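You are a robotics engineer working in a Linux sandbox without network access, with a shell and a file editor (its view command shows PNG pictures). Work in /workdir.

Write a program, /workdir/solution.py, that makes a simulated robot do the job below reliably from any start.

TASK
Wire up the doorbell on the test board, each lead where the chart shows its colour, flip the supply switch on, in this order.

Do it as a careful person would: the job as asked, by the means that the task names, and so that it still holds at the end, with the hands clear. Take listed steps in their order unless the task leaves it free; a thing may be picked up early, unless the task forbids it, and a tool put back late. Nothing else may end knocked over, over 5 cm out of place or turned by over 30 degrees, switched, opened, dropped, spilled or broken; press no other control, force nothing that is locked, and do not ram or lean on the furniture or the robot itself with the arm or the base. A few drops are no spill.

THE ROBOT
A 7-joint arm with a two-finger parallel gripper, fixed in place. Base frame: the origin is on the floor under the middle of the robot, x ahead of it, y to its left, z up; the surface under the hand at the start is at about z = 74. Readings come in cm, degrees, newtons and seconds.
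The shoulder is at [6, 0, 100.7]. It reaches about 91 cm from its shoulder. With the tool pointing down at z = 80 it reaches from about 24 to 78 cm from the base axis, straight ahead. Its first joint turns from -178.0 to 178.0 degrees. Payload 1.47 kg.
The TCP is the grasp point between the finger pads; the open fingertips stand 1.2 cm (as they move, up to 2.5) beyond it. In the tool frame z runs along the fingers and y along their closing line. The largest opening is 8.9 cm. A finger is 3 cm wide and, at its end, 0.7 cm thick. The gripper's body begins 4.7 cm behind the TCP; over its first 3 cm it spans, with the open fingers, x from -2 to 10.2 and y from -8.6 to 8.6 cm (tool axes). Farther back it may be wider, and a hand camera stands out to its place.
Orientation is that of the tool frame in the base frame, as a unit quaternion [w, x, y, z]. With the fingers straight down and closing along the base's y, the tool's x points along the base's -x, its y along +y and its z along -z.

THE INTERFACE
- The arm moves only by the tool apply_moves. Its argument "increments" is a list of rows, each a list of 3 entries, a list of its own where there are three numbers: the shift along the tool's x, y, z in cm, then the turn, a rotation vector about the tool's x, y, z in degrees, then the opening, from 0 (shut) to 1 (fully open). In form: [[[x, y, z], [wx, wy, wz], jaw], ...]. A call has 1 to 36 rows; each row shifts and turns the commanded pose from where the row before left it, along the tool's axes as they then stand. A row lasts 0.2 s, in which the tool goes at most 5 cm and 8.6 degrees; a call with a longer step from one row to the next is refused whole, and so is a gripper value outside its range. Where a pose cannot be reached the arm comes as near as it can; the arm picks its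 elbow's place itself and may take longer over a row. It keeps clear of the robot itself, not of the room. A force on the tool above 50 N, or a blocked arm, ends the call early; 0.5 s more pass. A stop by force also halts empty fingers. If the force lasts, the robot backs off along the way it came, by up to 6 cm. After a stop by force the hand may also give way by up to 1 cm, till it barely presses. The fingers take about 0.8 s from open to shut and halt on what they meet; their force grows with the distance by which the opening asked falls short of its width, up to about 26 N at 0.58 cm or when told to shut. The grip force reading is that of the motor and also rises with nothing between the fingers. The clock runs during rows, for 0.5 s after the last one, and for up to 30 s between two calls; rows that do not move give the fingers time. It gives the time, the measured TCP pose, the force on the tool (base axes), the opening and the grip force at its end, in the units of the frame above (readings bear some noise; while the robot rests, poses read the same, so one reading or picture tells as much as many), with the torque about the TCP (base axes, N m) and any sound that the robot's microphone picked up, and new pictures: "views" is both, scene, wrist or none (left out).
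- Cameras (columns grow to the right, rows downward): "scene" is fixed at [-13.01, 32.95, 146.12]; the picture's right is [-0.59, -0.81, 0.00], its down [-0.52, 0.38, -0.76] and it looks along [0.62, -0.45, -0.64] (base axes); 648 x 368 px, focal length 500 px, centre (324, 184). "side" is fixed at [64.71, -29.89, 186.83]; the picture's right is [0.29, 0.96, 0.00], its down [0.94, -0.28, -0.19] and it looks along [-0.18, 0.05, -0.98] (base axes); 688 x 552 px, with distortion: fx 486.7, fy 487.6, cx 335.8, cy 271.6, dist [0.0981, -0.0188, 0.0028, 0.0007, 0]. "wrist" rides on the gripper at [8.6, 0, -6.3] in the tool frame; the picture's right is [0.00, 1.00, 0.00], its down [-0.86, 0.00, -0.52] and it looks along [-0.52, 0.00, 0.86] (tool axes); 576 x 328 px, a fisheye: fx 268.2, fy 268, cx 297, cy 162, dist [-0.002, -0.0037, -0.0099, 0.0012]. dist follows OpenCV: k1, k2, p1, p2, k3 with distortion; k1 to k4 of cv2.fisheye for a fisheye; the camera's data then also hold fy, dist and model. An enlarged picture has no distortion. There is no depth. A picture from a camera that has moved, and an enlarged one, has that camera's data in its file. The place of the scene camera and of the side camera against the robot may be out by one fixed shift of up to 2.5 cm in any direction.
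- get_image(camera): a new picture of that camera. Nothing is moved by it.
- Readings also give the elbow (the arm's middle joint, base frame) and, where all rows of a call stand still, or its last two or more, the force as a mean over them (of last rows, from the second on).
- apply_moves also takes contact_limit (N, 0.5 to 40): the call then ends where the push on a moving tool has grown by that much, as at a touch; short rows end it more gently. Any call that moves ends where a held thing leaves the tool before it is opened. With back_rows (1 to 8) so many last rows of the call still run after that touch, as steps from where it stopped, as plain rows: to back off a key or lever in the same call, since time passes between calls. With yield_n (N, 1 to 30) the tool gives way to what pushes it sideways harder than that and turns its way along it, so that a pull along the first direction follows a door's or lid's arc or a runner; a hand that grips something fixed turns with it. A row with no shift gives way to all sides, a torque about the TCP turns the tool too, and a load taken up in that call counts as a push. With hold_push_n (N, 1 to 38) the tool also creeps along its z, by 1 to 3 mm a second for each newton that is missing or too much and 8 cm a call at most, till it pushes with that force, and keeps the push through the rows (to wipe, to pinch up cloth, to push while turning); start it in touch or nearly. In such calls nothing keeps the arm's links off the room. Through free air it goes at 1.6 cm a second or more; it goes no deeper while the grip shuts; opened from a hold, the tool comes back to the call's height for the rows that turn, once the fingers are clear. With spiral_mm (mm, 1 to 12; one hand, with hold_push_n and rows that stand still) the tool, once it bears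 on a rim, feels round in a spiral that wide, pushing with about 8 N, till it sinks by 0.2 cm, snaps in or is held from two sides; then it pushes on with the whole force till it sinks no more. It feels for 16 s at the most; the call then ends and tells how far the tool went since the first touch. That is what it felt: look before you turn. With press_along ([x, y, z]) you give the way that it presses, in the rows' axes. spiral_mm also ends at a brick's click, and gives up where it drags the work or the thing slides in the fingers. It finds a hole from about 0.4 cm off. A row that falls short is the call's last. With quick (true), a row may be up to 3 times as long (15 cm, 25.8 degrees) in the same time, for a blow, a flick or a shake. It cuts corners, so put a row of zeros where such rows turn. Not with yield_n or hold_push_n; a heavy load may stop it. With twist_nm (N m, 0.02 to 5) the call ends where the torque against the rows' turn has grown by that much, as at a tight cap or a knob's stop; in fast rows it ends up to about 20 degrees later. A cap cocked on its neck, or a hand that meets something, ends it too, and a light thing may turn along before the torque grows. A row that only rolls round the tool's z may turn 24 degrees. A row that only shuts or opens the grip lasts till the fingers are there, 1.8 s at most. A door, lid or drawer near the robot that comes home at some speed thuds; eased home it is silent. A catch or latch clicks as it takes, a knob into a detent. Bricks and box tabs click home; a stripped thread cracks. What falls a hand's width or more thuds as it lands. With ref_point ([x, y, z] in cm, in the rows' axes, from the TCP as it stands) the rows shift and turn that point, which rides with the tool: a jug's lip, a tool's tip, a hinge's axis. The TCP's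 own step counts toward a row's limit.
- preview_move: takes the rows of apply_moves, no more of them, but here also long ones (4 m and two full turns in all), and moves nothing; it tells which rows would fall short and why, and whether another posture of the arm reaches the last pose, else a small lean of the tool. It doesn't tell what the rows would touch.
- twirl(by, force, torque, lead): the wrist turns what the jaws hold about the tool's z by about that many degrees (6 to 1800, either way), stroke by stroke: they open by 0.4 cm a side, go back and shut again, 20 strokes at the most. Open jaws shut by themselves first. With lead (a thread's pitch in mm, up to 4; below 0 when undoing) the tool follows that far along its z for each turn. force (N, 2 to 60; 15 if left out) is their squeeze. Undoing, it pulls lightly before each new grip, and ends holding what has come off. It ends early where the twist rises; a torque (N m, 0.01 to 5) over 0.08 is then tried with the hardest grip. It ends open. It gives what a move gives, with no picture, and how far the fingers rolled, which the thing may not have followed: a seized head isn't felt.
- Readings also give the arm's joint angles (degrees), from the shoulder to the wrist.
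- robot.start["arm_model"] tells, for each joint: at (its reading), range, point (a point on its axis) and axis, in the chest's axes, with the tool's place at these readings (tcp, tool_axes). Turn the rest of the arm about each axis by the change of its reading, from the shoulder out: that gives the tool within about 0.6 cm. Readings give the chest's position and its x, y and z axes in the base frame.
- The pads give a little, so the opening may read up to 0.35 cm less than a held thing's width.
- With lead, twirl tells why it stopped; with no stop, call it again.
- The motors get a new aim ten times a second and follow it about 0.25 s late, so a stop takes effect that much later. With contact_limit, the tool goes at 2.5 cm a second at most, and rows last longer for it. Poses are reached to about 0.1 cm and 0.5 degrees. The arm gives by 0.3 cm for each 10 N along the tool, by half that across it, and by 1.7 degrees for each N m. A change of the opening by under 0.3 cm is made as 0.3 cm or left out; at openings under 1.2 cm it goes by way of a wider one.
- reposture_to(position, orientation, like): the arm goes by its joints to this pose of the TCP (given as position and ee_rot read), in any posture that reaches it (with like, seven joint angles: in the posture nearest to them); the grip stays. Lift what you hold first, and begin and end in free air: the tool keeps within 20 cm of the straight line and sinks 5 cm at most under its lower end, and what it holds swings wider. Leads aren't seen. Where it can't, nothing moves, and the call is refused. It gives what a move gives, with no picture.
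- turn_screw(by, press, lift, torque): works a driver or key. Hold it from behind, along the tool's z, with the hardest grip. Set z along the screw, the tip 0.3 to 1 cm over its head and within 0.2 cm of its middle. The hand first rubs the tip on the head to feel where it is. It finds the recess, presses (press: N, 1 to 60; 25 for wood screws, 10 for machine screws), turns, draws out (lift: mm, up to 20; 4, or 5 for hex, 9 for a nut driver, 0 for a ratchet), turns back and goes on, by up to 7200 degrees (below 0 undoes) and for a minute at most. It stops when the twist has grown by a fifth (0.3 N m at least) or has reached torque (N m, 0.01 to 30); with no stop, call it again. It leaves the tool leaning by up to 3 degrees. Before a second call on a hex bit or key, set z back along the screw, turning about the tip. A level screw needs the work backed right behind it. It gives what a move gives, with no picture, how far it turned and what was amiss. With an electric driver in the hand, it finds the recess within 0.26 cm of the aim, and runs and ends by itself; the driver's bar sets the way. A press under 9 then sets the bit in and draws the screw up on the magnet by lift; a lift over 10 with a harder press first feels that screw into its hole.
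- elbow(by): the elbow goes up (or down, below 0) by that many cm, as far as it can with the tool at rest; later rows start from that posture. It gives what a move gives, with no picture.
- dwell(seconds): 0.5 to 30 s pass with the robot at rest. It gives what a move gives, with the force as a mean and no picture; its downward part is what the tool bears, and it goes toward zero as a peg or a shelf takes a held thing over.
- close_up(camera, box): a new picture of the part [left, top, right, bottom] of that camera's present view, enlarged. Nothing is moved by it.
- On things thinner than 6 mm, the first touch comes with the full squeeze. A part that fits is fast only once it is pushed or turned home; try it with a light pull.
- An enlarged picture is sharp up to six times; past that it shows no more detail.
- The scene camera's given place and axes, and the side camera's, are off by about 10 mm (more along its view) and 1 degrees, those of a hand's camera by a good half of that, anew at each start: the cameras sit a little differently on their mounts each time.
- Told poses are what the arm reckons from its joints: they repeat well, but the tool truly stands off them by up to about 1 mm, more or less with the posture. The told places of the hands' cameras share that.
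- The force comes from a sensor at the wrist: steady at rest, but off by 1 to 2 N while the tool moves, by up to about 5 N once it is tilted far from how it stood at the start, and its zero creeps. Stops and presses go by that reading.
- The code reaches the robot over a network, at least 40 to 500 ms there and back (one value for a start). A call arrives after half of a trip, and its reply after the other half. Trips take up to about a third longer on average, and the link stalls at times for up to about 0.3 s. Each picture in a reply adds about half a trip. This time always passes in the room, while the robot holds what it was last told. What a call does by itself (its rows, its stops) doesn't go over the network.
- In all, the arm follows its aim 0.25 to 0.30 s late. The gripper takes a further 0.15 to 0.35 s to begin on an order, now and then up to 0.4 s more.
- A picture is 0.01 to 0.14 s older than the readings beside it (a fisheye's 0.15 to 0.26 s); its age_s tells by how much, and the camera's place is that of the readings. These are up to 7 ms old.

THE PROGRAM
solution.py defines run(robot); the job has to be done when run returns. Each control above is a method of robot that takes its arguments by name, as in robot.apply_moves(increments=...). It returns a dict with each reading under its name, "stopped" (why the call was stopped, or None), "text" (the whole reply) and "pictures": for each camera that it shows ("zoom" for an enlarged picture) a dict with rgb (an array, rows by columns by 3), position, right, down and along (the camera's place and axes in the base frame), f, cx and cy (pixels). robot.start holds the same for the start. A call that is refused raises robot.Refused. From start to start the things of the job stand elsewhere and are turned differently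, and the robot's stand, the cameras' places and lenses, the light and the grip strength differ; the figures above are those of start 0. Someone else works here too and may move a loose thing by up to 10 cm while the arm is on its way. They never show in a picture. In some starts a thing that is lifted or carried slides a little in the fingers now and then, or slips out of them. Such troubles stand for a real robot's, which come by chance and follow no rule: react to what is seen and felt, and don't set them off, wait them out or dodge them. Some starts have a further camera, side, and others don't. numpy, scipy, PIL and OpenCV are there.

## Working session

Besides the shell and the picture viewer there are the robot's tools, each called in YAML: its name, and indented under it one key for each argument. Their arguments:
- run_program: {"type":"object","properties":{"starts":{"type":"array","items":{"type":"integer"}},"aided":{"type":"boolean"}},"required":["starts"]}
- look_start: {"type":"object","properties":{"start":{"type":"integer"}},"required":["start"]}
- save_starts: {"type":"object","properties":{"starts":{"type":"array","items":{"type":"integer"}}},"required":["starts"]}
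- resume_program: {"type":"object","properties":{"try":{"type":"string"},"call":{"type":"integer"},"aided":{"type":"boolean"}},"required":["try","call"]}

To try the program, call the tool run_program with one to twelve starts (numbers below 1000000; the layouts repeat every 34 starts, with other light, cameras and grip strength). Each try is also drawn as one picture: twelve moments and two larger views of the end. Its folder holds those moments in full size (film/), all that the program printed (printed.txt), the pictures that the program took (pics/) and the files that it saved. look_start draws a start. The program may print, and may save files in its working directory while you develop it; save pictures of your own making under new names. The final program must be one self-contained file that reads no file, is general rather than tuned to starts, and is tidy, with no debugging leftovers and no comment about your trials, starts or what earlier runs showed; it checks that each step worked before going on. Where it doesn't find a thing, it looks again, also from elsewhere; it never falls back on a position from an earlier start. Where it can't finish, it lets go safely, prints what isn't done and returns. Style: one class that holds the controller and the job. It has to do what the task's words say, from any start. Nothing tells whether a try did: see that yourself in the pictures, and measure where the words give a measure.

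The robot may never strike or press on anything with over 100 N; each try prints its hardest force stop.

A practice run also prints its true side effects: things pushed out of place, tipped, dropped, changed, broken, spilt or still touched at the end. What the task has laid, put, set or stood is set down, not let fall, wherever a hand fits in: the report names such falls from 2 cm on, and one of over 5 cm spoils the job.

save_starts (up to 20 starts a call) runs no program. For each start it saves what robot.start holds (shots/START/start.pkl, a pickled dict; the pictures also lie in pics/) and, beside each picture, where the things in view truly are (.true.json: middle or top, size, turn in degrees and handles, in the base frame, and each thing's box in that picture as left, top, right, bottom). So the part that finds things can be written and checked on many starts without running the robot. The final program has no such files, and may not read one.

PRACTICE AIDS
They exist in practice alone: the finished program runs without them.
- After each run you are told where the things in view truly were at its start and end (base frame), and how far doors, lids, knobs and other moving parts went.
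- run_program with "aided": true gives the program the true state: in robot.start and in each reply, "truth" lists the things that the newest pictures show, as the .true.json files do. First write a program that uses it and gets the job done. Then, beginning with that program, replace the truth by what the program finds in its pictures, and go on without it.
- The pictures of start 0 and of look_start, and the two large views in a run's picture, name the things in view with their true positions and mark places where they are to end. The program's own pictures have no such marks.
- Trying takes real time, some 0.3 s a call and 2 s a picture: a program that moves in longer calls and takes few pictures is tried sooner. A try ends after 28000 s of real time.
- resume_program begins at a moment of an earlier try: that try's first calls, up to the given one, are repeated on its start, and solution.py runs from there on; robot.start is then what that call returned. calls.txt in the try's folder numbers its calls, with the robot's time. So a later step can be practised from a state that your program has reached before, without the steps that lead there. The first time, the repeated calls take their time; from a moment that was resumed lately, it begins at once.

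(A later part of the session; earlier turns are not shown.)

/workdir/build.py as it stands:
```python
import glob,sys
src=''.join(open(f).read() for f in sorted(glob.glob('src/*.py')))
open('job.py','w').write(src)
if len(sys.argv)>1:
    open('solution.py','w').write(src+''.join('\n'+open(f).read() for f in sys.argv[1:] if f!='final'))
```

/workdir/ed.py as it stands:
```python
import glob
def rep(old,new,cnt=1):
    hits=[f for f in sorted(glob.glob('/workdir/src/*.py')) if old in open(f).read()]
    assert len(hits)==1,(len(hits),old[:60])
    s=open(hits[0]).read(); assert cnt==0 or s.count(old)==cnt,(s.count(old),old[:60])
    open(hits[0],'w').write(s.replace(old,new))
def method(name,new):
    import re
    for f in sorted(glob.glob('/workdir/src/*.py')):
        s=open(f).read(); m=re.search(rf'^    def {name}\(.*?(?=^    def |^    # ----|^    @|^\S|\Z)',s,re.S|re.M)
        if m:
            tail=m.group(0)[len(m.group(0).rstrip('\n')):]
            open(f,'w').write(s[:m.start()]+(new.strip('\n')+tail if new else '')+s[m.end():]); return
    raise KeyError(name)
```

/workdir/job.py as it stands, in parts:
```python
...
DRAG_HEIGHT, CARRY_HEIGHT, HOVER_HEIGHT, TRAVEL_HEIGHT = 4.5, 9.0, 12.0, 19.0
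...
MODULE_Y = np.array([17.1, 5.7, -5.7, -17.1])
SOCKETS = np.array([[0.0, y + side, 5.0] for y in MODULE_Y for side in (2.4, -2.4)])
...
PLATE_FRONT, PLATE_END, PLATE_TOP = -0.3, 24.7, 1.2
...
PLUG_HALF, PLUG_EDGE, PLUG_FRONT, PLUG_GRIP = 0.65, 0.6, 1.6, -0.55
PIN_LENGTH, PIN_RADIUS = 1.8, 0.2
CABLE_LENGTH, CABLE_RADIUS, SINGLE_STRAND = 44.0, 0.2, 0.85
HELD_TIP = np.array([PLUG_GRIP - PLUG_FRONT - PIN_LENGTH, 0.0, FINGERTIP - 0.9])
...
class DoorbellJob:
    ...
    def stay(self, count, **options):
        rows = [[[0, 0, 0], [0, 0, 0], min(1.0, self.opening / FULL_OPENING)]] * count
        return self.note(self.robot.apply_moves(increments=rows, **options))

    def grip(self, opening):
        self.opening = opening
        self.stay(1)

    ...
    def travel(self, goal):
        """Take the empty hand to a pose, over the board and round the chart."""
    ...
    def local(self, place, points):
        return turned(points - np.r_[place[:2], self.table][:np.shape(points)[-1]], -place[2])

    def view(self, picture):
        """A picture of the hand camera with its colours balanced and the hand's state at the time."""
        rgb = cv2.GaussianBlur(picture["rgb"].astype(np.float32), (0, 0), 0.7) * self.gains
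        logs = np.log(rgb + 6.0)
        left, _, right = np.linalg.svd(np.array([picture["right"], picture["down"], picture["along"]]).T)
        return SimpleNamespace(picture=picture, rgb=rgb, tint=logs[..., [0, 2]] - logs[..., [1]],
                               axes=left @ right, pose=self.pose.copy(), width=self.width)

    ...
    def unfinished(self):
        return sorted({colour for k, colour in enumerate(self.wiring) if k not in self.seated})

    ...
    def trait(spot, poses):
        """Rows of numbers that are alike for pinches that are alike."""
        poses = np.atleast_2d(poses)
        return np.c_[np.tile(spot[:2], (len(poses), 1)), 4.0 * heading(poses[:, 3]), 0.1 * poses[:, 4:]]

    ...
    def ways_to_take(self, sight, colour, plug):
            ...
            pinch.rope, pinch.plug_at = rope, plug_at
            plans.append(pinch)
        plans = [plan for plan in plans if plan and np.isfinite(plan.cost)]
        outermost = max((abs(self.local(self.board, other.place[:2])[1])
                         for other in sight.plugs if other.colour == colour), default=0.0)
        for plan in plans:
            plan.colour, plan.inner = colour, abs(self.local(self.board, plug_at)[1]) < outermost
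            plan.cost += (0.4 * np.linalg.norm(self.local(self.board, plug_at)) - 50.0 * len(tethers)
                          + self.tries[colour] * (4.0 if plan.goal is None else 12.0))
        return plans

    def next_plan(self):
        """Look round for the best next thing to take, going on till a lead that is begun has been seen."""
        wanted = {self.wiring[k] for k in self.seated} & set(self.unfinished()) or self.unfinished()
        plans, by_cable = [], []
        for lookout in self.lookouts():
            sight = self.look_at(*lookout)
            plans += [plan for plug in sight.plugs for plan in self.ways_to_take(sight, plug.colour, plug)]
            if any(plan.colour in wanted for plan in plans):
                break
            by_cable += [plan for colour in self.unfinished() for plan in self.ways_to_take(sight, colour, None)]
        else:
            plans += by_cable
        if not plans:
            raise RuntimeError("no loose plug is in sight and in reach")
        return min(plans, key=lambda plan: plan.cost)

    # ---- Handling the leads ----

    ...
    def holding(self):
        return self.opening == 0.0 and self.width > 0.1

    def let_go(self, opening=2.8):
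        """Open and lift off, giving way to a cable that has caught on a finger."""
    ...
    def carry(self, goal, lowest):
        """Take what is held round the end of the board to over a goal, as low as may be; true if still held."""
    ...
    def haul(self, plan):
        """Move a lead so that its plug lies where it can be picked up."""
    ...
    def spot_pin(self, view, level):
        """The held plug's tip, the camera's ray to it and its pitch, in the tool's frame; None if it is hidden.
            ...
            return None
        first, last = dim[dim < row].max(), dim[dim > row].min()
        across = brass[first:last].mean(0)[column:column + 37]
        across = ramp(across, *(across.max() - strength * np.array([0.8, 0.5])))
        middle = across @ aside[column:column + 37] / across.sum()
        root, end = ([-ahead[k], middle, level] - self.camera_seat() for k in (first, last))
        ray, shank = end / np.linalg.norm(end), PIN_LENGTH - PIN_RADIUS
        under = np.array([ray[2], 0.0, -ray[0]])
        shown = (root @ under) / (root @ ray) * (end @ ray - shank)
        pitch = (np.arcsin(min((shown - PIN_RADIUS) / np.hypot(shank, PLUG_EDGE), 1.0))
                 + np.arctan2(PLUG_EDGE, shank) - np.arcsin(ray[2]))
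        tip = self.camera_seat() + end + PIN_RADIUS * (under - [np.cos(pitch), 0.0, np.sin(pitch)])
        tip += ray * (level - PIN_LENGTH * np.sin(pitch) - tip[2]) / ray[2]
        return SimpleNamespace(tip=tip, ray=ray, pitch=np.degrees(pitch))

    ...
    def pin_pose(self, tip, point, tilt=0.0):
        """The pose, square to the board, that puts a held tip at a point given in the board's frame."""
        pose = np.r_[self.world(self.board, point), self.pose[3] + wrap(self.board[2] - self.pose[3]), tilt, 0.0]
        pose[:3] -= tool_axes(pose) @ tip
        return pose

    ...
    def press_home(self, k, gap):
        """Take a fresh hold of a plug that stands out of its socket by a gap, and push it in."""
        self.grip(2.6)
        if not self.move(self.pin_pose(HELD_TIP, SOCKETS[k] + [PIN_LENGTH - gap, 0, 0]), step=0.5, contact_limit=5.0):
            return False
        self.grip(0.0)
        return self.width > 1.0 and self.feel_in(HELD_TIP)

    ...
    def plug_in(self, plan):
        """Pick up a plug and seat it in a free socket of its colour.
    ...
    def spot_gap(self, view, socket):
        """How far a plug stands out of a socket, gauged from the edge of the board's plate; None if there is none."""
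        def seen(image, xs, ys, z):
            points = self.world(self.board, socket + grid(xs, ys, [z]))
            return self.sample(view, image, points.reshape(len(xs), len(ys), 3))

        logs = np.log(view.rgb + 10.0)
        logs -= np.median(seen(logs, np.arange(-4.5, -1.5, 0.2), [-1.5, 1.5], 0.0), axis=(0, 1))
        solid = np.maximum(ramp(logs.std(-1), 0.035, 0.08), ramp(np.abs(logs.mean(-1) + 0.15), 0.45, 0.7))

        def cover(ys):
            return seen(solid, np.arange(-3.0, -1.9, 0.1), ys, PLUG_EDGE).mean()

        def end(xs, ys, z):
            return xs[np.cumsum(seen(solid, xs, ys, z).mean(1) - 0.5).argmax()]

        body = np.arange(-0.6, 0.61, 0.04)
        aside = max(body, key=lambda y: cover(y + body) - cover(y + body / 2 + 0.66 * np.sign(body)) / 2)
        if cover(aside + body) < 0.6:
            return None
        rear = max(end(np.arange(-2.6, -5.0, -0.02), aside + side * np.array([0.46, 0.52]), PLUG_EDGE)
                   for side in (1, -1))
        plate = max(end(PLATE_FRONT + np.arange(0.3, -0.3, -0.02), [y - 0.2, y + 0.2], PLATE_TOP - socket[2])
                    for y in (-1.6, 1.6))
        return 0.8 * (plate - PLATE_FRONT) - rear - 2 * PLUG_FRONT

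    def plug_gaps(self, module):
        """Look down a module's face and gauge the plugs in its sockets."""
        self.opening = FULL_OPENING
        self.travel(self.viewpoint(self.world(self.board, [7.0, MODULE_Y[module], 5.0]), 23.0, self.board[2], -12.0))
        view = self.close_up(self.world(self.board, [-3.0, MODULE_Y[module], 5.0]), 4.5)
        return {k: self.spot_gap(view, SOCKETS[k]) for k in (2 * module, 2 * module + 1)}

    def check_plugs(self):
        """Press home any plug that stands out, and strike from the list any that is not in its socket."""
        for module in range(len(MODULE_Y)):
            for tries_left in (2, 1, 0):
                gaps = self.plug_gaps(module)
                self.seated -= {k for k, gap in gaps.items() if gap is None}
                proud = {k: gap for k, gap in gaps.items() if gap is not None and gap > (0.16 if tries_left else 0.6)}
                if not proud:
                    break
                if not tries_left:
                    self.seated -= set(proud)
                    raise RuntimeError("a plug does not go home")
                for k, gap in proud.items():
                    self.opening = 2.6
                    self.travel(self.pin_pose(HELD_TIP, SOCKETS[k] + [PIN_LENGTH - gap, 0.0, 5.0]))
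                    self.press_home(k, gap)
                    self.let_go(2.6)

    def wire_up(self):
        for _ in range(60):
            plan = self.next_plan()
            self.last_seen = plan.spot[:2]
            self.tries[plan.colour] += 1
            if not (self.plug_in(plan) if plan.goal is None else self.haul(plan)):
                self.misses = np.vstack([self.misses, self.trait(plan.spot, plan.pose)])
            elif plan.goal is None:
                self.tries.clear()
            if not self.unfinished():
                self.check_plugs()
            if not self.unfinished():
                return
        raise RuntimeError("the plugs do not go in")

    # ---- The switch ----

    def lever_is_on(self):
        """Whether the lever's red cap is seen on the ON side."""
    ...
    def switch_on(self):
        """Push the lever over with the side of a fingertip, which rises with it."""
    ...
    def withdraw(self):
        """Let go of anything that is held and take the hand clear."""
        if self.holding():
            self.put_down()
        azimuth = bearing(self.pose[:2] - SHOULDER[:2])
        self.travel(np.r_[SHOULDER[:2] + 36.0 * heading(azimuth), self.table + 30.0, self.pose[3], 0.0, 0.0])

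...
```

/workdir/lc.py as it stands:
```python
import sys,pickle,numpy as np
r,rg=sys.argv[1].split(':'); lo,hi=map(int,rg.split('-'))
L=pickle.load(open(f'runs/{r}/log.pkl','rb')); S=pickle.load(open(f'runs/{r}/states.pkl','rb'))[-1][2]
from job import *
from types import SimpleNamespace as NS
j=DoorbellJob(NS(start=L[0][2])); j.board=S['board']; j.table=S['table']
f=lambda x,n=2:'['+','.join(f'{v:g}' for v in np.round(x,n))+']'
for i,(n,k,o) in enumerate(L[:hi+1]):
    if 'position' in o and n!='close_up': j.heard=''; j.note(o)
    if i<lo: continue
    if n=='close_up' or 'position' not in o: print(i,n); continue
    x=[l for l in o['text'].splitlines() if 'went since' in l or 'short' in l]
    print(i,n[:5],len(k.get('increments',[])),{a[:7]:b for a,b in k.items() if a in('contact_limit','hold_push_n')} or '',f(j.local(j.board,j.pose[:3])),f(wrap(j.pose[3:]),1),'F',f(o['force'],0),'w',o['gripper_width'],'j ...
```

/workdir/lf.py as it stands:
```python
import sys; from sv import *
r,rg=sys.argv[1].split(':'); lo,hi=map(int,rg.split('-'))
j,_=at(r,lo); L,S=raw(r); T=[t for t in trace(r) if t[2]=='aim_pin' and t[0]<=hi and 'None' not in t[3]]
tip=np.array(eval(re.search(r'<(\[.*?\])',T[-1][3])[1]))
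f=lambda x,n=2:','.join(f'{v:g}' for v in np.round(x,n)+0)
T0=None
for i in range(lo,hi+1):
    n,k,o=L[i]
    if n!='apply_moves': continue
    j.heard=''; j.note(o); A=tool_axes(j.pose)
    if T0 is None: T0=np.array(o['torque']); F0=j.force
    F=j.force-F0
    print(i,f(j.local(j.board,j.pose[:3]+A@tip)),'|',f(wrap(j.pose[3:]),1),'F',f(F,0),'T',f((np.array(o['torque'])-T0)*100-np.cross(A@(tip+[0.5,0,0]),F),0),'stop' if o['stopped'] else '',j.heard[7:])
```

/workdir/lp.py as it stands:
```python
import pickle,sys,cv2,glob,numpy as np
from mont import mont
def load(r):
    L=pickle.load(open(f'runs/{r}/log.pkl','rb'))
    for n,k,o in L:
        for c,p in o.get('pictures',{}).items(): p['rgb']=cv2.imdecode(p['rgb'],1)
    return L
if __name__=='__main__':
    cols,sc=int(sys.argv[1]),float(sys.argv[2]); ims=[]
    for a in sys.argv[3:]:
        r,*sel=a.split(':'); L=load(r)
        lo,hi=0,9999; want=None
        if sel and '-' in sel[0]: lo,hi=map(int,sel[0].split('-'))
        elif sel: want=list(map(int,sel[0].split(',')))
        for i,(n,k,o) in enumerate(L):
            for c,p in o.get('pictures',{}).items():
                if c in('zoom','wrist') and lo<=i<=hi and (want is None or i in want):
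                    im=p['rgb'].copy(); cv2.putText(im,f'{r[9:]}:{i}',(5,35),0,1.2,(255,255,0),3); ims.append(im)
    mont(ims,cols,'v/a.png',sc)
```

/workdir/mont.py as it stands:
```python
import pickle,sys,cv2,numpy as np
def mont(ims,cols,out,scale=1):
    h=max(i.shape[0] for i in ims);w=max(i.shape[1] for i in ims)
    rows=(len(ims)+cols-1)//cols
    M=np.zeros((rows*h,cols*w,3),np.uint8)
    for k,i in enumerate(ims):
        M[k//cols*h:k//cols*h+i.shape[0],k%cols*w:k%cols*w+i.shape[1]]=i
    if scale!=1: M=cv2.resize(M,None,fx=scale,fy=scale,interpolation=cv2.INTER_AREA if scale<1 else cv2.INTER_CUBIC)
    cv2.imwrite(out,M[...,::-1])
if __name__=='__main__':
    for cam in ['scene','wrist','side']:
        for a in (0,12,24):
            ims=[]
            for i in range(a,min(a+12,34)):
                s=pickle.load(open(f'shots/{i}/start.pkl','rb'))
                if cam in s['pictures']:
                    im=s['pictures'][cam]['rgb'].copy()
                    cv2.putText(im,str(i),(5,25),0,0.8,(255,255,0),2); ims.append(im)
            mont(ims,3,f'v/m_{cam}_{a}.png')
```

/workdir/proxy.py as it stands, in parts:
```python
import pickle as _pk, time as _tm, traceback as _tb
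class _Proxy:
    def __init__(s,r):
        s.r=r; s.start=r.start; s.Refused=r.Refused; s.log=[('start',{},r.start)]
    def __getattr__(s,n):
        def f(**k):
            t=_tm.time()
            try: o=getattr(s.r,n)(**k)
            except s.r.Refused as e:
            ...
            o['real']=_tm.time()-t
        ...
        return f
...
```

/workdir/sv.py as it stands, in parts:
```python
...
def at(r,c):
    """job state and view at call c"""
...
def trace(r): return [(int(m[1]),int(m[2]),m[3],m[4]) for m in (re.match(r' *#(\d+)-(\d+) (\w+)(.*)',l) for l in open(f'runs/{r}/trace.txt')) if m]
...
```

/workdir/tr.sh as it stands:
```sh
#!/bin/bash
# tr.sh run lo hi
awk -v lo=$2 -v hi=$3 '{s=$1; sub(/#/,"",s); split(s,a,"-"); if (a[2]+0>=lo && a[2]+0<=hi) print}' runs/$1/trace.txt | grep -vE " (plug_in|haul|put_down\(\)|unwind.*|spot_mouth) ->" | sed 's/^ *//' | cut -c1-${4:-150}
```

```bash
cd /workdir && python3 - <<'E'
from ed import *
rep("return 0.8 * (plate - PLATE_FRONT) - rear - 2 * PLUG_FRONT","return 0.8 * (plate - PLATE_FRONT) - rear - SEATED_LENGTH")
rep("PIN_LENGTH, PIN_RADIUS = 1.8, 0.2","PIN_LENGTH, PIN_RADIUS, SEATED_LENGTH = 1.8, 0.2, 3.25")
rep('''        """Look down a module's face and gauge the plugs in its sockets."""''','''        """Look down a module's face: the gap at each of its sockets that holds a plug."""''')
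rep("""        return {k: self.spot_gap(view, SOCKETS[k]) for k in (2 * module, 2 * module + 1)}
""","""        gaps = {k: self.spot_gap(view, SOCKETS[k]) for k in (2 * module, 2 * module + 1)}
        return {k: gap for k, gap in gaps.items() if gap is not None}
""")
method('check_plugs','''
    def check_plugs(self):
        """See which sockets hold a plug, and press home any that stands out or was not known to be in."""
        for module in range(len(MODULE_Y)):
            gaps = self.plug_gaps(module)
            for allowed in (0.055, 0.1):
                doubtful = [k for k in gaps if gaps[k] > allowed or k not in self.seated]
                for k in doubtful:
                    self.opening = 2.6
                    self.travel(self.pin_pose(HELD_TIP, SOCKETS[k] + [PIN_LENGTH - gaps[k], 0.0, 5.0]))
                    self.press_home(k, gaps[k])
                    if self.holding() and self.width > 1.0:
                        self.seated.add(k)
                    self.let_go(2.6)
                if doubtful:
                    gaps = self.plug_gaps(module)
            self.seated -= {k for k in (2 * module, 2 * module + 1) if k not in gaps or gaps[k] > 0.6}
''')
method('wire_up','''
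    def wire_up(self):
        """Seat one plug after another till all are seen to be home."""
        for _ in range(60):
            plan = self.next_plan() if self.unfinished() else None
            if plan is None:
                break
            self.last_seen = plan.spot[:2]
            self.tries[plan.colour] += 1
            if not (self.plug_in(plan) if plan.goal is None else self.haul(plan)):
                self.misses = np.vstack([self.misses, self.trait(plan.spot, plan.pose)])
            elif plan.goal is None:
                self.tries.clear()
            if not self.unfinished():
                self.check_plugs()
        if self.unfinished():
            raise RuntimeError("not every plug could be found, taken and seated")
''')
rep("""        else:
            plans += by_cable
        if not plans:
            raise RuntimeError("no loose plug is in sight and in reach")
        return min(plans, key=lambda plan: plan.cost)
""","""        else:
            self.check_plugs()
            plans = [plan for plan in plans + by_cable if plan.colour in self.unfinished()]
        return min(plans, key=lambda plan: plan.cost, default=None)
""")
rep('''"""Look round for the best next thing to take, going on till a lead that is begun has been seen."""''','''"""The best next thing to take, or None. The search goes on till a lead that is begun has been seen."""''')
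E
python3 build.py; python3 t_gap.py
cat > e5.py <<'E'
def exp(j,r):
    import zlib
    rng=np.random.default_rng(zlib.crc32(j.key.encode())+SEED); carry=j.carry; left=[DROPS]
    def c(goal,lowest):
        if lowest==CARRY_HEIGHT and left[0] and rng.random()<0.5:
            left[0]-=1
            move=j.move; d=[rng.uniform(0.05,1.0)*np.linalg.norm(goal[:2]-j.pose[:2])]
            def m(*path,**k):
                l=np.linalg.norm(path[-1][:2]-j.pose[:2])
                if d[0] is not None:
                    if l>d[0]:
                        ok=move(j.pose+(path[-1]-j.pose)*d[0]/l,**k); d[0]=None
                        j.grip(3.0); j.stay(3); j.grip(0.0); print('drop',len(r.log)-1,j.local(j.board,j.pose[:2]).round(),j.width)
                        return False
                    d[0]-=l
                return move(*path,**k)
            j.move=m
            try: return carry(goal,lowest)
            finally: del j.move
        return carry(goal,lowest)
    j.carry=c
    try: j.wire_up(); j.switch_on()
    except RuntimeError as e: print(e)
    j.withdraw()
SEED=0; DROPS=5
E
grep read_chart runs/017_start{55,66,57,61}/trace.txt
```

```text
014_start43 [-0.05, -0.09, -0.03, 0.01, -0.01, 0.01, 0.0, -0.01]
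015_start52 [0.0, -0.02, -0.03, 0.01, -0.01, -0.04, -0.06, -0.08]
017_start63 [-0.0, -0.01, -0.03, 0.01, 0.01, 0.01, -0.01, 0.11]
288 [-0.086 -0.046  0.002  0.034  0.106] 0
runs/017_start55/trace.txt:#16-18 read_chart() -> None w8.90
runs/017_start66/trace.txt:#16-18 read_chart() -> None w8.88
runs/017_start57/trace.txt:#16-18 read_chart() -> None w8.87
runs/017_start61/trace.txt:#16-18 read_chart() -> None w8.89
```

```bash
cd /workdir && python3 mkres.py e5.py 017_start55:18 017_start66:18 017_start57:18 017_start61:18
```

```text
(no output)
```

resume_program:
  try: "017_start55"
  call: 18

```text
start 55: the program ran to its end; ended at 1043 s after 576 calls; force stops 0; side effects: none; picture: runs/019_start55/film.png
truly, at the start (base frame, cm): patch lead middle [49.5, 24.2, 74.3]; banana plug middle [62.7, 27.5, 74.6], turned -89.0 degrees; banana plug middle [62.8, 21.3, 74.6], turned -89.0 degrees; patch lead middle [33.7, 14.8, 74.3]; banana plug middle [47.0, 17.2, 74.6], turned -93.0 degrees; banana plug middle [46.7, 11.0, 74.6], turned -93.0 degrees; patch lead middle [38.4, -47.9, 74.3]; banana plug middle [51.7, -45.3, 74.6], turned -92.0 degrees; banana plug middle [51.5, -51.5, 74.6], turned -92.0 degrees; patch lead middle [46.8, -61.6, 74.3]; banana plug middle [60.1, -59.0, 74.6], turned -92.0 degrees; banana plug middle [59.9, -65.2, 74.6], turned -92.0 degrees; supply switch middle [51.7, -9.3, 84.0], turned to -26.0 degrees (shut -26.0, open 26.0)
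truly, at the end (base frame, cm): patch lead middle [33.5, -4.3, 76.3]; banana plug middle [46.3, -1.3, 79.0], turned -90.0 degrees; banana plug middle [46.3, -7.9, 79.0], turned -90.0 degrees; patch lead middle [36.6, -7.4, 76.3]; banana plug middle [46.3, -19.3, 79.0], turned -90.0 degrees; banana plug middle [46.3, 3.5, 79.0], turned -90.0 degrees; patch lead middle [39.5, -25.0, 77.8]; banana plug middle [46.3, -30.7, 79.0], turned -90.0 degrees; banana plug middle [46.3, -12.7, 79.0], turned -90.0 degrees; patch lead middle [33.6, -29.8, 76.4]; banana plug middle [46.3, -24.1, 79.0], turned -90.0 degrees; banana plug middle [46.3, -35.5, 79.0], turned -90.0 degrees; supply switch middle [51.7, -11.3, 84.0], turned to 25.9 degrees (shut -26.0, open 26.0); wiring chart middle [77.6, -21.2, 87.3], turned -82.0 degrees
truly, parts that move: supply switch turns from -26 (shut) to 26 (open) degrees: -26 at the start, -26 to 25.9 on the way, 25.9 at the end
drop 38 [-5. 30.] 0.0
drop 102 [-9. 17.] 0.0
drop 330 [ -5. -29.] 0.0
drop 443 [-7. 31.] 0.0
drop 465 [-8. 21.] 0.0
bluH0 (carry@39) bluP! bluP (carry@103) bluP! bluH0 bluP redP redP yelH0 yelP (carry@331) yelP! yelP blaP (carry@444) blaP! (carry@466) blaP! (carry@485) (carry@487) blaP! blaP (0.08,-0.02) (feel_in@547) (0.03,-0.03) (-0.03,0.03) (0.02,0.00) (-0.01,0.02) | real 608
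```

resume_program:
  try: "017_start66"
  call: 18

```text
start 66: the program ran to its end; ended at 1101 s after 524 calls; force stops 0; side effects: none; picture: runs/020_start66/film.png
truly, at the start (base frame, cm): patch lead middle [51.3, 49.9, 74.3]; banana plug middle [64.7, 51.7, 74.6], turned -95.0 degrees; banana plug middle [64.1, 45.5, 74.6], turned -95.0 degrees; patch lead middle [53.6, 40.3, 74.3]; banana plug middle [67.1, 38.7, 74.6], turned -110.0 degrees; banana plug middle [65.0, 32.9, 74.6], turned -110.0 degrees; patch lead middle [54.7, -26.8, 74.4]; banana plug middle [68.4, -24.6, 74.6], turned -92.0 degrees; banana plug middle [67.3, -29.8, 74.6], turned -90.0 degrees; patch lead middle [57.3, -36.0, 74.4]; banana plug middle [70.3, -38.9, 74.6], turned -113.0 degrees; banana plug middle [67.9, -44.7, 74.6], turned -116.0 degrees; supply switch middle [61.7, 10.7, 84.0], turned to -26.0 degrees (shut -26.0, open 26.0)
truly, at the end (base frame, cm): patch lead middle [43.4, 15.3, 76.3]; banana plug middle [56.3, 18.7, 79.0], turned -90.0 degrees; banana plug middle [56.3, 12.1, 79.0], turned -90.0 degrees; patch lead middle [46.8, 12.0, 76.7]; banana plug middle [56.3, 0.7, 79.0], turned -90.0 degrees; banana plug middle [56.3, 23.5, 79.0], turned -90.0 degrees; patch lead middle [49.1, -2.3, 77.7]; banana plug middle [56.3, -10.7, 79.0], turned 90.0 degrees; banana plug middle [56.3, 7.3, 79.0], turned 90.0 degrees; patch lead middle [50.4, -5.8, 77.6]; banana plug middle [56.3, -15.5, 79.0], turned -91.0 degrees; banana plug middle [56.3, -4.1, 79.0], turned -90.0 degrees; supply switch middle [61.7, 8.7, 84.0], turned to 25.9 degrees (shut -26.0, open 26.0)
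truly, parts that move: supply switch turns from -26 (shut) to 26 (open) degrees: -26 at the start, -26 to 25.9 on the way, 25.9 at the end
drop 85 [ -9. -28.] 0.0
drop 106 [ -8. -21.] 0.0
drop 227 [-12. -21.] 0.0
drop 300 [-1. 30.] 0.0
drop 453 [-8. 31.] 0.0
yelH0 yelP (carry@86) yelP! (carry@107) yelP! yelP redH14 redP (carry@228) redP! redP (carry@301) bluP! bluP bluP blaP (carry@454) blaP! blaP (0.01,-0.05) (-0.02,0.02) (0.01,0.01) (0.03,0.03) | real 677
```

resume_program:
  try: "017_start57"
  call: 18

```text
start 57: the program ran to its end; ended at 1755 s after 904 calls; force stops 0; side effects: none; picture: runs/021_start57/film.png
truly, at the start (base frame, cm): patch lead middle [39.1, 32.1, 74.3]; banana plug middle [51.3, 38.2, 74.6], turned -77.0 degrees; banana plug middle [52.7, 32.2, 74.6], turned -77.0 degrees; patch lead middle [45.3, 24.2, 74.3]; banana plug middle [58.4, 27.9, 74.6], turned -87.0 degrees; banana plug middle [58.7, 21.7, 74.6], turned -87.0 degrees; patch lead middle [53.3, -34.7, 74.3]; banana plug middle [66.9, -35.0, 74.6], turned -105.0 degrees; banana plug middle [65.3, -41.0, 74.6], turned -105.0 degrees; patch lead middle [41.0, -52.5, 74.3]; banana plug middle [51.7, -44.1, 74.6], turned -65.0 degrees; banana plug middle [54.3, -49.7, 74.6], turned -65.0 degrees; supply switch middle [56.7, 0.7, 84.0], turned to -26.0 degrees (shut -26.0, open 26.0)
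truly, at the end (base frame, cm): patch lead middle [38.9, 3.7, 76.0]; banana plug middle [51.3, 8.7, 79.0], turned -90.0 degrees; banana plug middle [51.2, 2.1, 79.0], turned -90.0 degrees; patch lead middle [42.2, 4.2, 77.3]; banana plug middle [51.3, -9.3, 79.0], turned -65.0 degrees; banana plug middle [51.3, 13.5, 79.0], turned -88.0 degrees; patch lead middle [40.7, -11.8, 76.7]; banana plug middle [51.3, -20.7, 79.0], turned -90.0 degrees; banana plug middle [51.3, -2.7, 79.0], turned -90.0 degrees; patch lead middle [38.6, -19.8, 76.4]; banana plug middle [51.3, -14.1, 79.0], turned -90.0 degrees; banana plug middle [51.3, -25.5, 79.0], turned -90.0 degrees; supply switch middle [56.7, -1.3, 84.0], turned to 25.9 degrees (shut -26.0, open 26.0)
truly, parts that move: supply switch turns from -26 (shut) to 26 (open) degrees: -26 at the start, -26 to 25.9 on the way, 25.9 at the end
drop 22 [-9. 28.] 0.0
drop 43 [-7. 24.] 0.0
drop 66 [-12.   5.] 0.0
drop 159 [-8. 10.] 0.0
drop 277 [-14.  -0.] 0.0
(carry@23) bluP! (carry@44) blaP! (carry@67) bluP! (feel_in@102) (feel_in@119) (feel_in@136) (feel_in@153) (carry@160) bluP! blaP blaP bluH5 (carry@278) bluP! (carry@296) bluH8! (take@312) bluP! (take@325) bluP! (take@336) bluP! (take@349) bluP! (take@360) bluP! (take@373) bluP! (take@386) bluP! (take@397) bluP! (take@409) bluH7! (take@422) bluP! (take@435) bluP! (take@448) bluP! (take@459) bluP! (take@472) bluP! (take@485) bluP! (take@496) bluP! (take@509) bluP! (take@520) bluP! (take@531) bluP! (take@542) bluP! (carry@558) bluH12! (take@567) bluH12! (take@581) bluH10! (carry@595) bluH11! bluP bluH6 bluP redP redP yelP yelP (-0.01,-0.03) (0.01,0.01) (-0.01,0.01) (0.01,0.01) | real 1267
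```

```bash
cd /workdir && ./tr.sh 021_start57 68 162 130 | grep -v take; python3 lf.py 021_start57:93-103; python3 lp.py 4 0.5 021_start57:70,74,81,86,106,123,282,304,317,352,388,560
```

```text
#73-72 spot_leads -> <black[-7,37,49]0.92 black[-4,19,24]0.90 blue[-2,25,40]0.96 blue[-8,5,-42]0.96> w8.87
#70-72 next_plan() -> <blue cost 12 rope 0 at [-9,6,318,0,0] open 3.0 goal None> w8.87
#78-77 spot_leads -> <blue[-8,5,-43]0.98> w2.99
#78-81 touch_down -> -0.07 w2.99
#85-84 spot_pin -> <[-4.05,0.01,1.88] -6.0> w1.63
#73-84 pick_plug -> <[-4.05,0.01,1.88] -6.0> w1.63
#85-86 carry -> True w1.63
#90-89 spot_pin -> <[-4.03,-0.02,1.88] -6.1> w1.63
#87-94 aim_pin -> <[-3.89,-0.02,1.79] -6.1> w1.63
#95-102 feel_in -> False w1.60
#107-106 spot_pin -> <[-3.97,-0.01,1.79] -5.9> w1.63
#104-111 aim_pin -> <[-3.92,-0.01,1.76] -5.9> w1.60
#112-119 feel_in -> False w1.63
#124-123 spot_pin -> <[-3.83,-0.01,1.78] -6.5> w1.63
#121-128 aim_pin -> <[-3.92,-0.01,1.84] -6.5> w1.63
#129-136 feel_in -> False w1.63
#141-140 spot_pin -> <[-3.89,0.01,1.85] -6.9> w1.63
#138-145 aim_pin -> <[-3.93,0.01,1.88] -6.9> w1.63
#146-153 feel_in -> False w1.63
#87-154 push_in -> False w1.63
#155-160 carry -> False w0.00
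93 -0.48,19.46,4.94 | 0.2,6.8,0 F 0,0,0 T 0,0,0  
94 -0.24,19.49,4.9 | -0.3,6.5,0.4 F 0,0,0 T 2,4,1  
95 0,19.56,4.9 | -0.2,6.5,0.4 F 0,0,0 T 4,-1,1  
96 0.2,19.51,4.93 | -0.2,6.5,0.4 F 0,0,0 T 4,-4,3  
97 0.34,19.49,4.95 | -0.4,6.8,-0.1 F -2,-1,1 T 6,7,2  
98 0.36,19.48,4.94 | -0.2,6.7,-0.1 F -6,0,3 T 2,2,1  
99 0.42,19.51,4.97 | -0.1,6.8,0.1 F -8,-1,2 T 5,-2,2  
100 0.46,19.5,4.97 | 0,6.8,0 F -10,0,2 T 2,4,0  
101 0.49,19.51,4.96 | 0.1,6.5,-0.1 F -12,0,1 T 2,2,1  
102 0.49,19.5,4.97 | 0,7,0 F -5,0,0 T 1,3,1  
103 -1.34,19.52,5.16 | 0,7.1,0.1 F 0,-1,0 T 9,2,3  
```

```bash
cd /workdir && ./tr.sh 021_start57 278 660 130 | grep -E "next_plan|touch_down|spot_leads" | sed -e 's/spot_leads -> //; s/next_plan() -> //; s/ w[0-9.]*$//' | paste -sd' ' | sed 's/#[0-9]*-/#/g' | fold -w 2000
```

```text
#283 <blue[-10,5,-23]0.86> #283 <blue cost 82 rope 9 at [-19,6,-166,10,0] open 2.6 goal [-16,-8]> #288 <> #292 touch_down -> -0.06 #302 <blue[-8,5,-9]0.75 blue[-8,7,33]0.70> #302 <blue cost 130 rope 0 at [-8,7,33,0,-8] open 2.2 goal None> #307 <blue[-8,5,-9]0.89 blue[-8,7,35]0.79> #310 touch_down -> 0.80 #315 <blue[-8,5,-8]0.88 blue[-8,7,32]0.69> #315 <blue cost 162 rope 0 at [-9,5,-8,0,8] open 2.2 goal None> #320 <blue[-8,5,-10]0.91 blue[-8,7,32]0.73> #323 touch_down -> 0.81 #328 <blue[-8,5,-10]0.90 blue[-8,7,32]0.74> #328 <blue cost 179 rope 0 at [-9,5,350,0,8] open 2.2 goal None> #331 <blue[-8,5,-11]0.93 blue[-8,7,31]0.73> #334 touch_down -> 0.84 #339 <blue[-8,5,-11]0.90 blue[-8,7,30]0.72> #339 <blue cost 187 rope 0 at [-8,7,30,0,0] open 2.2 goal None> #344 <blue[-8,5,-13]0.93 blue[-7,8,35]0.72> #347 touch_down -> 1.25 #352 <blue[-8,5,-11]0.93 blue[-8,8,34]0.75> #352 <blue cost 189 rope 0 at [-8,7,22,0,0] open 3.0 goal None> #355 <blue[-8,5,-11]0.94 blue[-8,8,30]0.74> #358 touch_down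 -> 1.28 #363 <blue[-8,6,-11]0.92 blue[-8,8,30]0.76> #363 <blue cost 218 rope 0 at [-9,5,349,0,8] open 2.2 goal None> #368 <blue[-8,5,-9]0.93> #371 touch_down -> 0.78 #376 <blue[-8,6,-13]0.93 blue[-7,8,31]0.77> #376 <blue cost 223 rope 0 at [-8,8,7,0,0] open 3.8 goal None> #381 <blue[-8,6,-13]0.95 blue[-7,8,28]0.76> #384 touch_down -> 1.21 #389 <blue[-8,6,-10]0.93 blue[-8,8,32]0.81> #389 <blue cost 246 rope 0 at [-8,8,32,0,-8] open 2.2 goal None> #392 <blue[-8,6,-11]0.94 blue[-7,9,32]0.78> #395 touch_down -> 0.77 #400 <blue[-9,6,-9]0.91 blue[-7,8,32]0.78> #400 <blue cost 257 rope 7 at [-14,7,177,-10,0] open 2.6 goal [-16,-4]> #403 <blue[-9,6,-11]0.99> #407 touch_down -> 0.27 #412 <blue[-9,6,-13]0.91 blue[-8,8,32]0.80> #412 <blue cost 250 rope 0 at [-9,6,371,0,-8] open 3.8 goal None> #417 <blue[-9,6,-13]0.96 blue[-7,9,34]0.72> #420 touch_down -> 1.16 #425 <blue[-9,6,-13]0.92 blue[-7,8,30]0.77> #425 <blue cost 258 rope 0 at [-8,8,6,0,8] open 3.8 goal None> #430 <blue[-9,6,-12]0.96 blue[
-7,9,32]0.71> #433 touch_down -> 1.23 #438 <blue[-9,6,-13]0.95 blue[-8,9,34]0.82> #438 <blue cost 273 rope 0 at [-9,6,347,0,8] open 2.2 goal None> #443 <blue[-9,6,-12]0.97 blue[-7,9,32]0.88> #446 touch_down -> 0.70 #451 <blue[-9,6,-15]0.94 blue[-7,9,34]0.83> #451 <blue cost 293 rope 0 at [-9,7,369,0,-8] open 3.8 goal None> #454 <blue[-9,6,-14]0.95 blue[-8,9,32]0.88> #457 touch_down -> 1.19 #462 <blue[-9,6,-14]0.94 blue[-7,9,33]0.83> #462 <blue cost 312 rope 0 at [-8,8,9,0,8] open 3.8 goal None> #467 <blue[-9,6,-14]0.96 blue[-7,9,32]0.88> #470 touch_down -> 1.21 #475 <blue[-9,6,-13]0.95 blue[-8,9,35]0.85> #475 <blue cost 303 rope 0 at [-9,6,347,0,8] open 2.2 goal None> #480 <blue[-9,6,-12]0.97 blue[-8,9,34]0.84> #483 touch_down -> 0.71 #488 <blue[-9,6,-12]0.94 blue[-8,9,35]0.83> #488 <blue cost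 330 rope 0 at [-9,6,348,0,8] open 2.2 goal None> #491 <blue[-9,6,-10]0.97 blue[-8,9,34]0.89> #494 touch_down -> 0.67 #499 <blue[-9,7,-14]0.94 blue[-8,9,34]0.84> #499 <blue cost 331 rope 0 at [-8,9,22,0,-8] open 3.0 goal None> #504 <blue[-9,6,-11]0.96 blue[-8,9,33]0.89> #507 touch_down -> 0.68 #512 <blue[-9,7,-11]0.95 blue[-8,9,33]0.86> #512 <blue cost 341 rope 0 at [-8,9,21,0,-8] open 3.0 goal None> #515 <blue[-9,7,-9]0.96 blue[-8,10,34]0.88> #518 touch_down -> 1.05 #523 <blue[-8,7,-14]0.97 blue[-7,10,41]0.92> #523 <blue cost 305 rope 0 at [-7,10,17,0,8] open 3.8 goal None> #526 <blue[-8,7,-14]0.98 blue[-7,10,42]0.95> #529 touch_down -> 3.88 #534 <blue[-8,7,-13]0.98 blue[-7,10,40]0.92> #534 <blue cost 332 rope 0 at [-7,10,16,0,8] open 3.8 goal None> #537 <blue[-8,7,-14]1.00 blue[-7,10,42]0.94> #540 touch_down -> 3.90 #545 <blue[-8,7,-12]0.98 blue[-7,10,40]0.91> #545 <blue cost 345 rope 12 at [-17,6,-156,-10,0] open 2.6 goal [-18,-8]> #550 <> #554 touch_down -> -0.05 #564 <blue[-8,7,-11]0.85 blue[-7,9,34]0.81> #564 <blue cost 415 rope 12 at [-19,5,-178,-10,0] open 2.6 goal [-10,-16]> #567 <> #570 <blue[-8,7,-13]0.83 blue[-7,9,34]0.80> #570 <blue cost 388 rope 11 at [-19,6,24,-1
0,0] open 2.6 goal [-10,-16]> #575 <> #579 touch_down -> 0.28 #584 <blue[-8,7,-11]0.85 blue[-7,9,34]0.81> #584 <blue cost 409 rope 12 at [-19,6,24,10,0] open 2.6 goal [-10,-16]> #587 <blue[-7,9,34]0.72> #591 touch_down -> -0.01 #601 <blue[-12,1,-1]0.98> #601 <blue cost 113 rope 0 at [-12,1,-1,0,0] open 3.0 goal None> #604 <blue[-12,1,-1]1.00> #608 touch_down -> -0.04 #642 <blue[-6,7,10]0.86> #642 <blue cost 13 rope 7 at [-13,8,133,10,0] open 2.6 goal [-16,22]> #645 <blue[-6,7,8]0.91> #649 touch_down -> -0.05 #658 <blue[-10,10,-23]0.95> #658 <blue cost -36 rope 0 at [-10,10,337,0,8] open 2.2 goal None>
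```

```bash
cd /workdir && python3 lp.py 4 0.55 021_start57:77,89,106,282,301,306,327,563; python3 lc.py 021_start57:293-299;python3 lc.py 021_start57:555-560; python3 lc.py 021_start57:592-597
```

```text
293 apply 1  [-19.35,7.31,2.68] [-166.2,10,-0.1] F [0,0,-0] w 0.31 j7 -7 el 130  
294 apply 2 {'contact': 6.0} [-19.43,7.33,4.48] [-166.2,10,-0.1] F [-1,0,-1] w 0.31 j7 -6 el 130  
295 apply 7 {'contact': 6.0} [-17.17,-1.02,4.72] [-165.9,9.5,0.6] F [3,3,0] w 0.31 j7 -18 el 130 stopped in row 4: the force on 
296 apply 3 {'contact': 9.0} [-18.78,3.76,4.51] [-165.8,10.4,-0] F [-0,0,-0] w 0.31 j7 -11 el 130  
297 apply 7 {'contact': 6.0} [-18.77,3.74,2.93] [-165.9,10.4,-0] F [0,0,-0] w 0.31 j7 -12 el 130  
298 apply 1  [-18.77,3.74,2.94] [-165.9,10.4,-0] F [0,0,0] w 2.79 j7 -12 el 130  
299 apply 5 {'contact': 5.0} [-18.79,3.74,13.97] [-165.9,10.4,-0] F [0,1,-0] w 2.79 j7 -11 el 130  
555 apply 1  [-17.8,7.11,2.75] [-156.8,-9.8,0.4] F [-0,1,-0] w 0.31 j7 -26 el 130  
556 apply 2 {'contact': 6.0} [-17.87,7.12,4.48] [-156.8,-9.7,0.3] F [-0,0,-1] w 0.31 j7 -24 el 130  
557 apply 7 {'contact': 6.0} [-17.57,1.58,4.63] [-156.6,-10.6,0.1] F [4,3,0] w 0.31 j7 -37 el 130 stopped in row 3: the force on 
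558 apply 3 {'contact': 9.0} [-18.18,6.56,4.34] [-156.7,-9,0.1] F [-0,0,-1] w 0.31 j7 -25 el 130  
559 apply 6 {'contact': 6.0} [-18.09,6.53,2.88] [-156.7,-9.1,0.2] F [0,1,0] w 0.31 j7 -27 el 130  
560 apply 1  [-18.09,6.53,2.88] [-156.7,-9.1,0.2] F [-0,1,-0] w 2.79 j7 -27 el 130  
592 apply 1  [-19.47,6.83,2.73] [24.5,9.9,0.3] F [0,2,0] w 0.24 j7 136 el 130  
593 apply 2 {'contact': 6.0} [-19.53,6.84,4.47] [24.5,9.9,0.3] F [-0,1,-1] w 0.24 j7 140 el 130  
594 apply 10 {'contact': 6.0} [-14.49,-4.5,4.66] [24.6,10.2,-0.1] F [2,5,0] w 0.24 j7 118 el 130 stopped in row 5: the force on 
595 apply 3 {'contact': 9.0} [-16.75,-0.11,4.45] [24.4,10,-0] F [-1,1,-1] w 0.24 j7 126 el 130  
596 apply 7 {'contact': 6.0} [-16.75,-0.11,2.96] [24.4,10,-0] F [-1,1,-0] w 0.24 j7 122 el 130  
597 apply 1  [-16.76,-0.11,2.96] [24.4,10,-0] F [-1,1,-0] w 2.86 j7 122 el 130  
```

View /workdir/v/a.png

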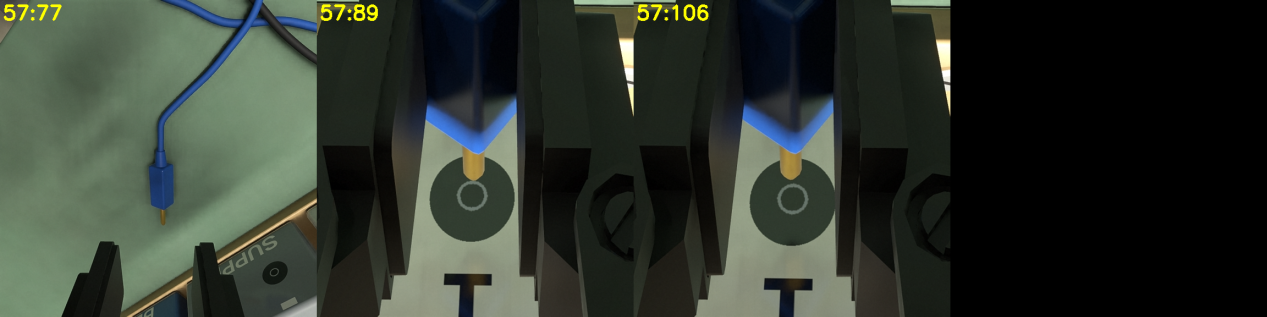

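```bash
cd /workdir && python3 lp.py 3 0.65 021_start57:283,302,307,403,564,604; head -3 runs/021_start57/calls.txt; sed -n 17,21p runs/021_start57/calls.txt; wc -l runs/021_start57/calls.txt; grep -h "pick_plug -> <" runs/0{14,15,17,19,20,21}*/trace.txt | awk '{print $NF}' | sort | uniq -c
```

```text
1 2.0 s apply_moves
2 3.2 s dwell
3 3.4 s close_up
17 24.0 s dwell
18 24.1 s close_up
19 26.5 s apply_moves
20 27.7 s dwell
21 27.8 s close_up
922 runs/021_start57/calls.txt
     26 w1.27
     33 w1.28
     19 w1.29
      1 w1.30
     37 w1.31
     94 w1.32
     97 w1.33
      2 w1.34
      3 w1.35
      8 w1.36
      5 w1.37
      1 w1.44
      1 w1.56
      1 w1.61
      1 w1.63
      1 w1.68
```

View /workdir/v/a.png

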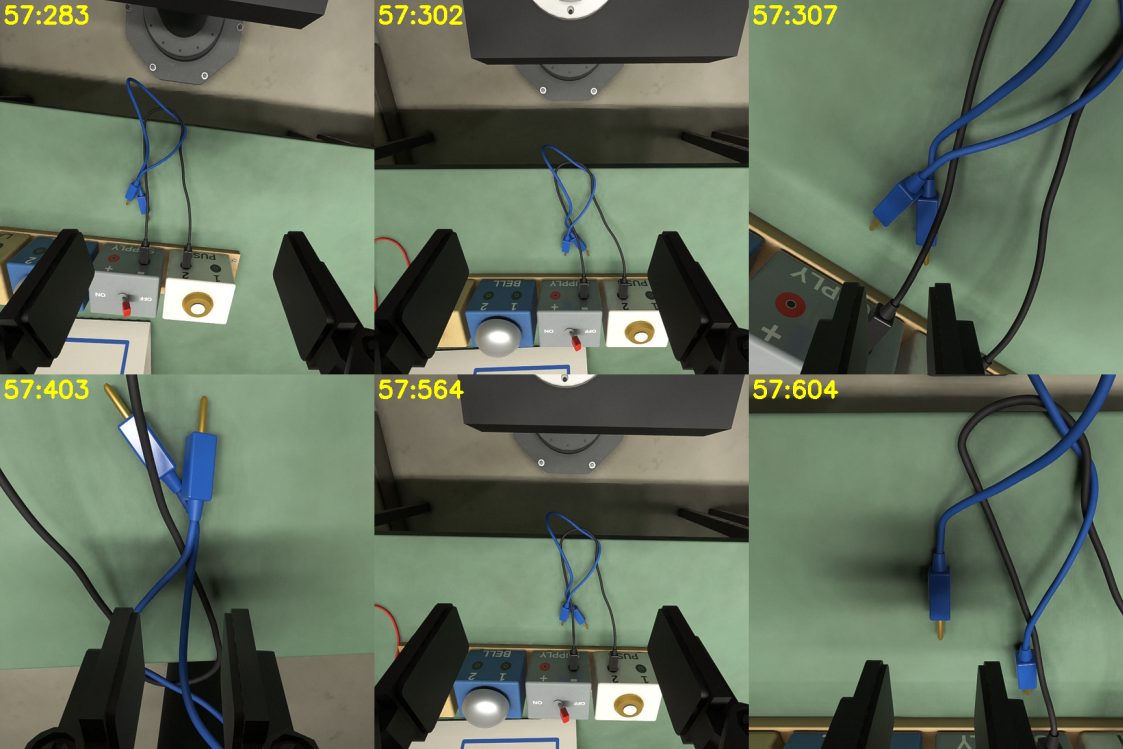

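```bash
cd /workdir && grep -A7 -E "pick_plug -> <.*w1\.[4-9]" runs/0{14,15,17,19,20}*/trace.txt | sed 's/runs.//; s/.trace.txt. */ /' | grep -v -E "mouth|carry"; python3 - <<'E'
from ed import *
rep("""        shown = (root @ under) / (root @ ray) * (end @ ray - shank)
        pitch = (np.arcsin(min((shown - PIN_RADIUS) / np.hypot(shank, PLUG_EDGE), 1.0))
                 + np.arctan2(PLUG_EDGE, shank) - np.arcsin(ray[2]))
""","""        shown = (root @ under) / (root @ ray) * (end @ ray - shank)
        edge = PLUG_EDGE + 0.7 * max(view.width - 2 * PLUG_HALF - 0.04, 0.0)  # Higher if held by its corners.
        pitch = (np.arcsin(min((shown - PIN_RADIUS) / np.hypot(shank, edge), 1.0))
                 + np.arctan2(edge, shank) - np.arcsin(ray[2]))
""")
rep("""                          + self.tries[colour] * (4.0 if plan.goal is None else 12.0))""","""                          + 10.0 * self.tries[colour, plan.goal is None])""")
rep("self.tries[plan.colour] += 1","self.tries[plan.colour, plan.goal is None] += 1")
E
python3 build.py; python3 - <<'E'
from sv import *
import glob
from mont import mont
ims=[]
for r in sorted(glob.glob('runs/0[12]*')):
    r=r[5:]
    if r<'014' : continue
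    for lo,c,n,rest in trace(r):
        if n=='spot_pin' and float(rest.split('w')[-1])>1.42:
            j,v=at(r,c); p=j.spot_pin(v,1.88); print(r,c,rest,p.tip.round(2),round(p.pitch,1)); ims.append(v.picture['rgb'])
mont(ims[:10],5,'v/a.png',0.4)
E
```

```text
014_start59 #326-335 pick_plug -> <[-3.83,-0.04,1.76] 0.4> w1.44
014_start59 #342-341 spot_pin -> <[-4.06,0,1.73] 1.5> w1.27
014_start59 #339-345 aim_pin -> <[-3.79,-0.01,1.56] 1.5> w1.27
014_start59 #346-361 feel_in -> True w1.27
014_start59 #339-361 push_in -> True w1.27
014_start59 #326-363 plug_in -> True w2.56
--
014_start60 #182-191 pick_plug -> <[-3.94,-0.01,1.89] -1.6> w1.61
014_start60 #197-196 spot_pin -> <[-3.93,-0.05,1.88] -1.2> w1.61
014_start60 #194-200 aim_pin -> <[-3.81,-0.06,1.8] -1.2> w1.56
014_start60 #201-215 feel_in -> True w1.56
014_start60 #194-215 push_in -> True w1.56
014_start60 #182-217 plug_in -> True w2.64
--
014_start65 #311-320 pick_plug -> <[-3.9,-0.04,1.74] -0.9> w1.56
014_start65 #327-326 spot_pin -> <[-3.88,-0.05,1.73] -0.5> w1.56
014_start65 #324-330 aim_pin -> <[-3.9,-0.05,1.75] -0.5> w1.56
014_start65 #331-346 feel_in -> True w1.52
014_start65 #324-346 push_in -> True w1.52
014_start65 #311-348 plug_in -> True w2.60
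--
015_start48 #242-251 pick_plug -> <[-3.51,0.09,1.65] -1.2> w1.68
015_start48 #258-257 spot_pin -> <[-3.59,-0.03,1.63] -0.4> w1.68
015_start48 #255-262 aim_pin -> <[-3.91,-0.03,1.8] -0.4> w1.68
015_start48 #263-278 feel_in -> True w1.68
015_start48 #255-278 push_in -> True w1.68
015_start48 #242-280 plug_in -> True w2.59
014_start59 335  -> <[-3.83,-0.04,1.76] 0.4> w1.44 [-3.89 -0.04  1.79] 2.8
014_start60 191  -> <[-3.94,-0.01,1.89] -1.6> w1.61 [-3.78 -0.02  1.77] 3.6
014_start60 196  -> <[-3.93,-0.05,1.88] -1.2> w1.61 [-3.76 -0.06  1.75] 4.0
014_start65 320  -> <[-3.9,-0.04,1.74] -0.9> w1.56 [-3.95 -0.04  1.75] 4.2
014_start65 326  -> <[-3.88,-0.05,1.73] -0.5> w1.56 [-3.93 -0.05  1.75] 4.2
015_start48 251  -> <[-3.51,0.09,1.65] -1.2> w1.68 [-3.62  0.09  1.7 ] 5.8
015_start48 257  -> <[-3.59,-0.03,1.63] -0.4> w1.68 [-3.7  -0.03  1.66] 6.9
021_start57 84  -> <[-4.05,0.01,1.88] -6.0> w1.63 [-4.07  0.01  1.88] 0.1
021_start57 89  -> <[-4.03,-0.02,1.88] -6.1> w1.63 [-4.04 -0.03  1.87] 0.5
021_start57 106  -> <[-3.97,-0.01,1.79] -5.9> w1.63 [-4.12 -0.01  1.87] 0.2
021_start57 123  -> <[-3.83,-0.01,1.78] -6.5> w1.63 [-4.03 -0.01  1.89] -0.3
021_start57 140  -> <[-3.89,0.01,1.85] -6.9> w1.63 [-4.01  0.    1.9 ] -0.7
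```

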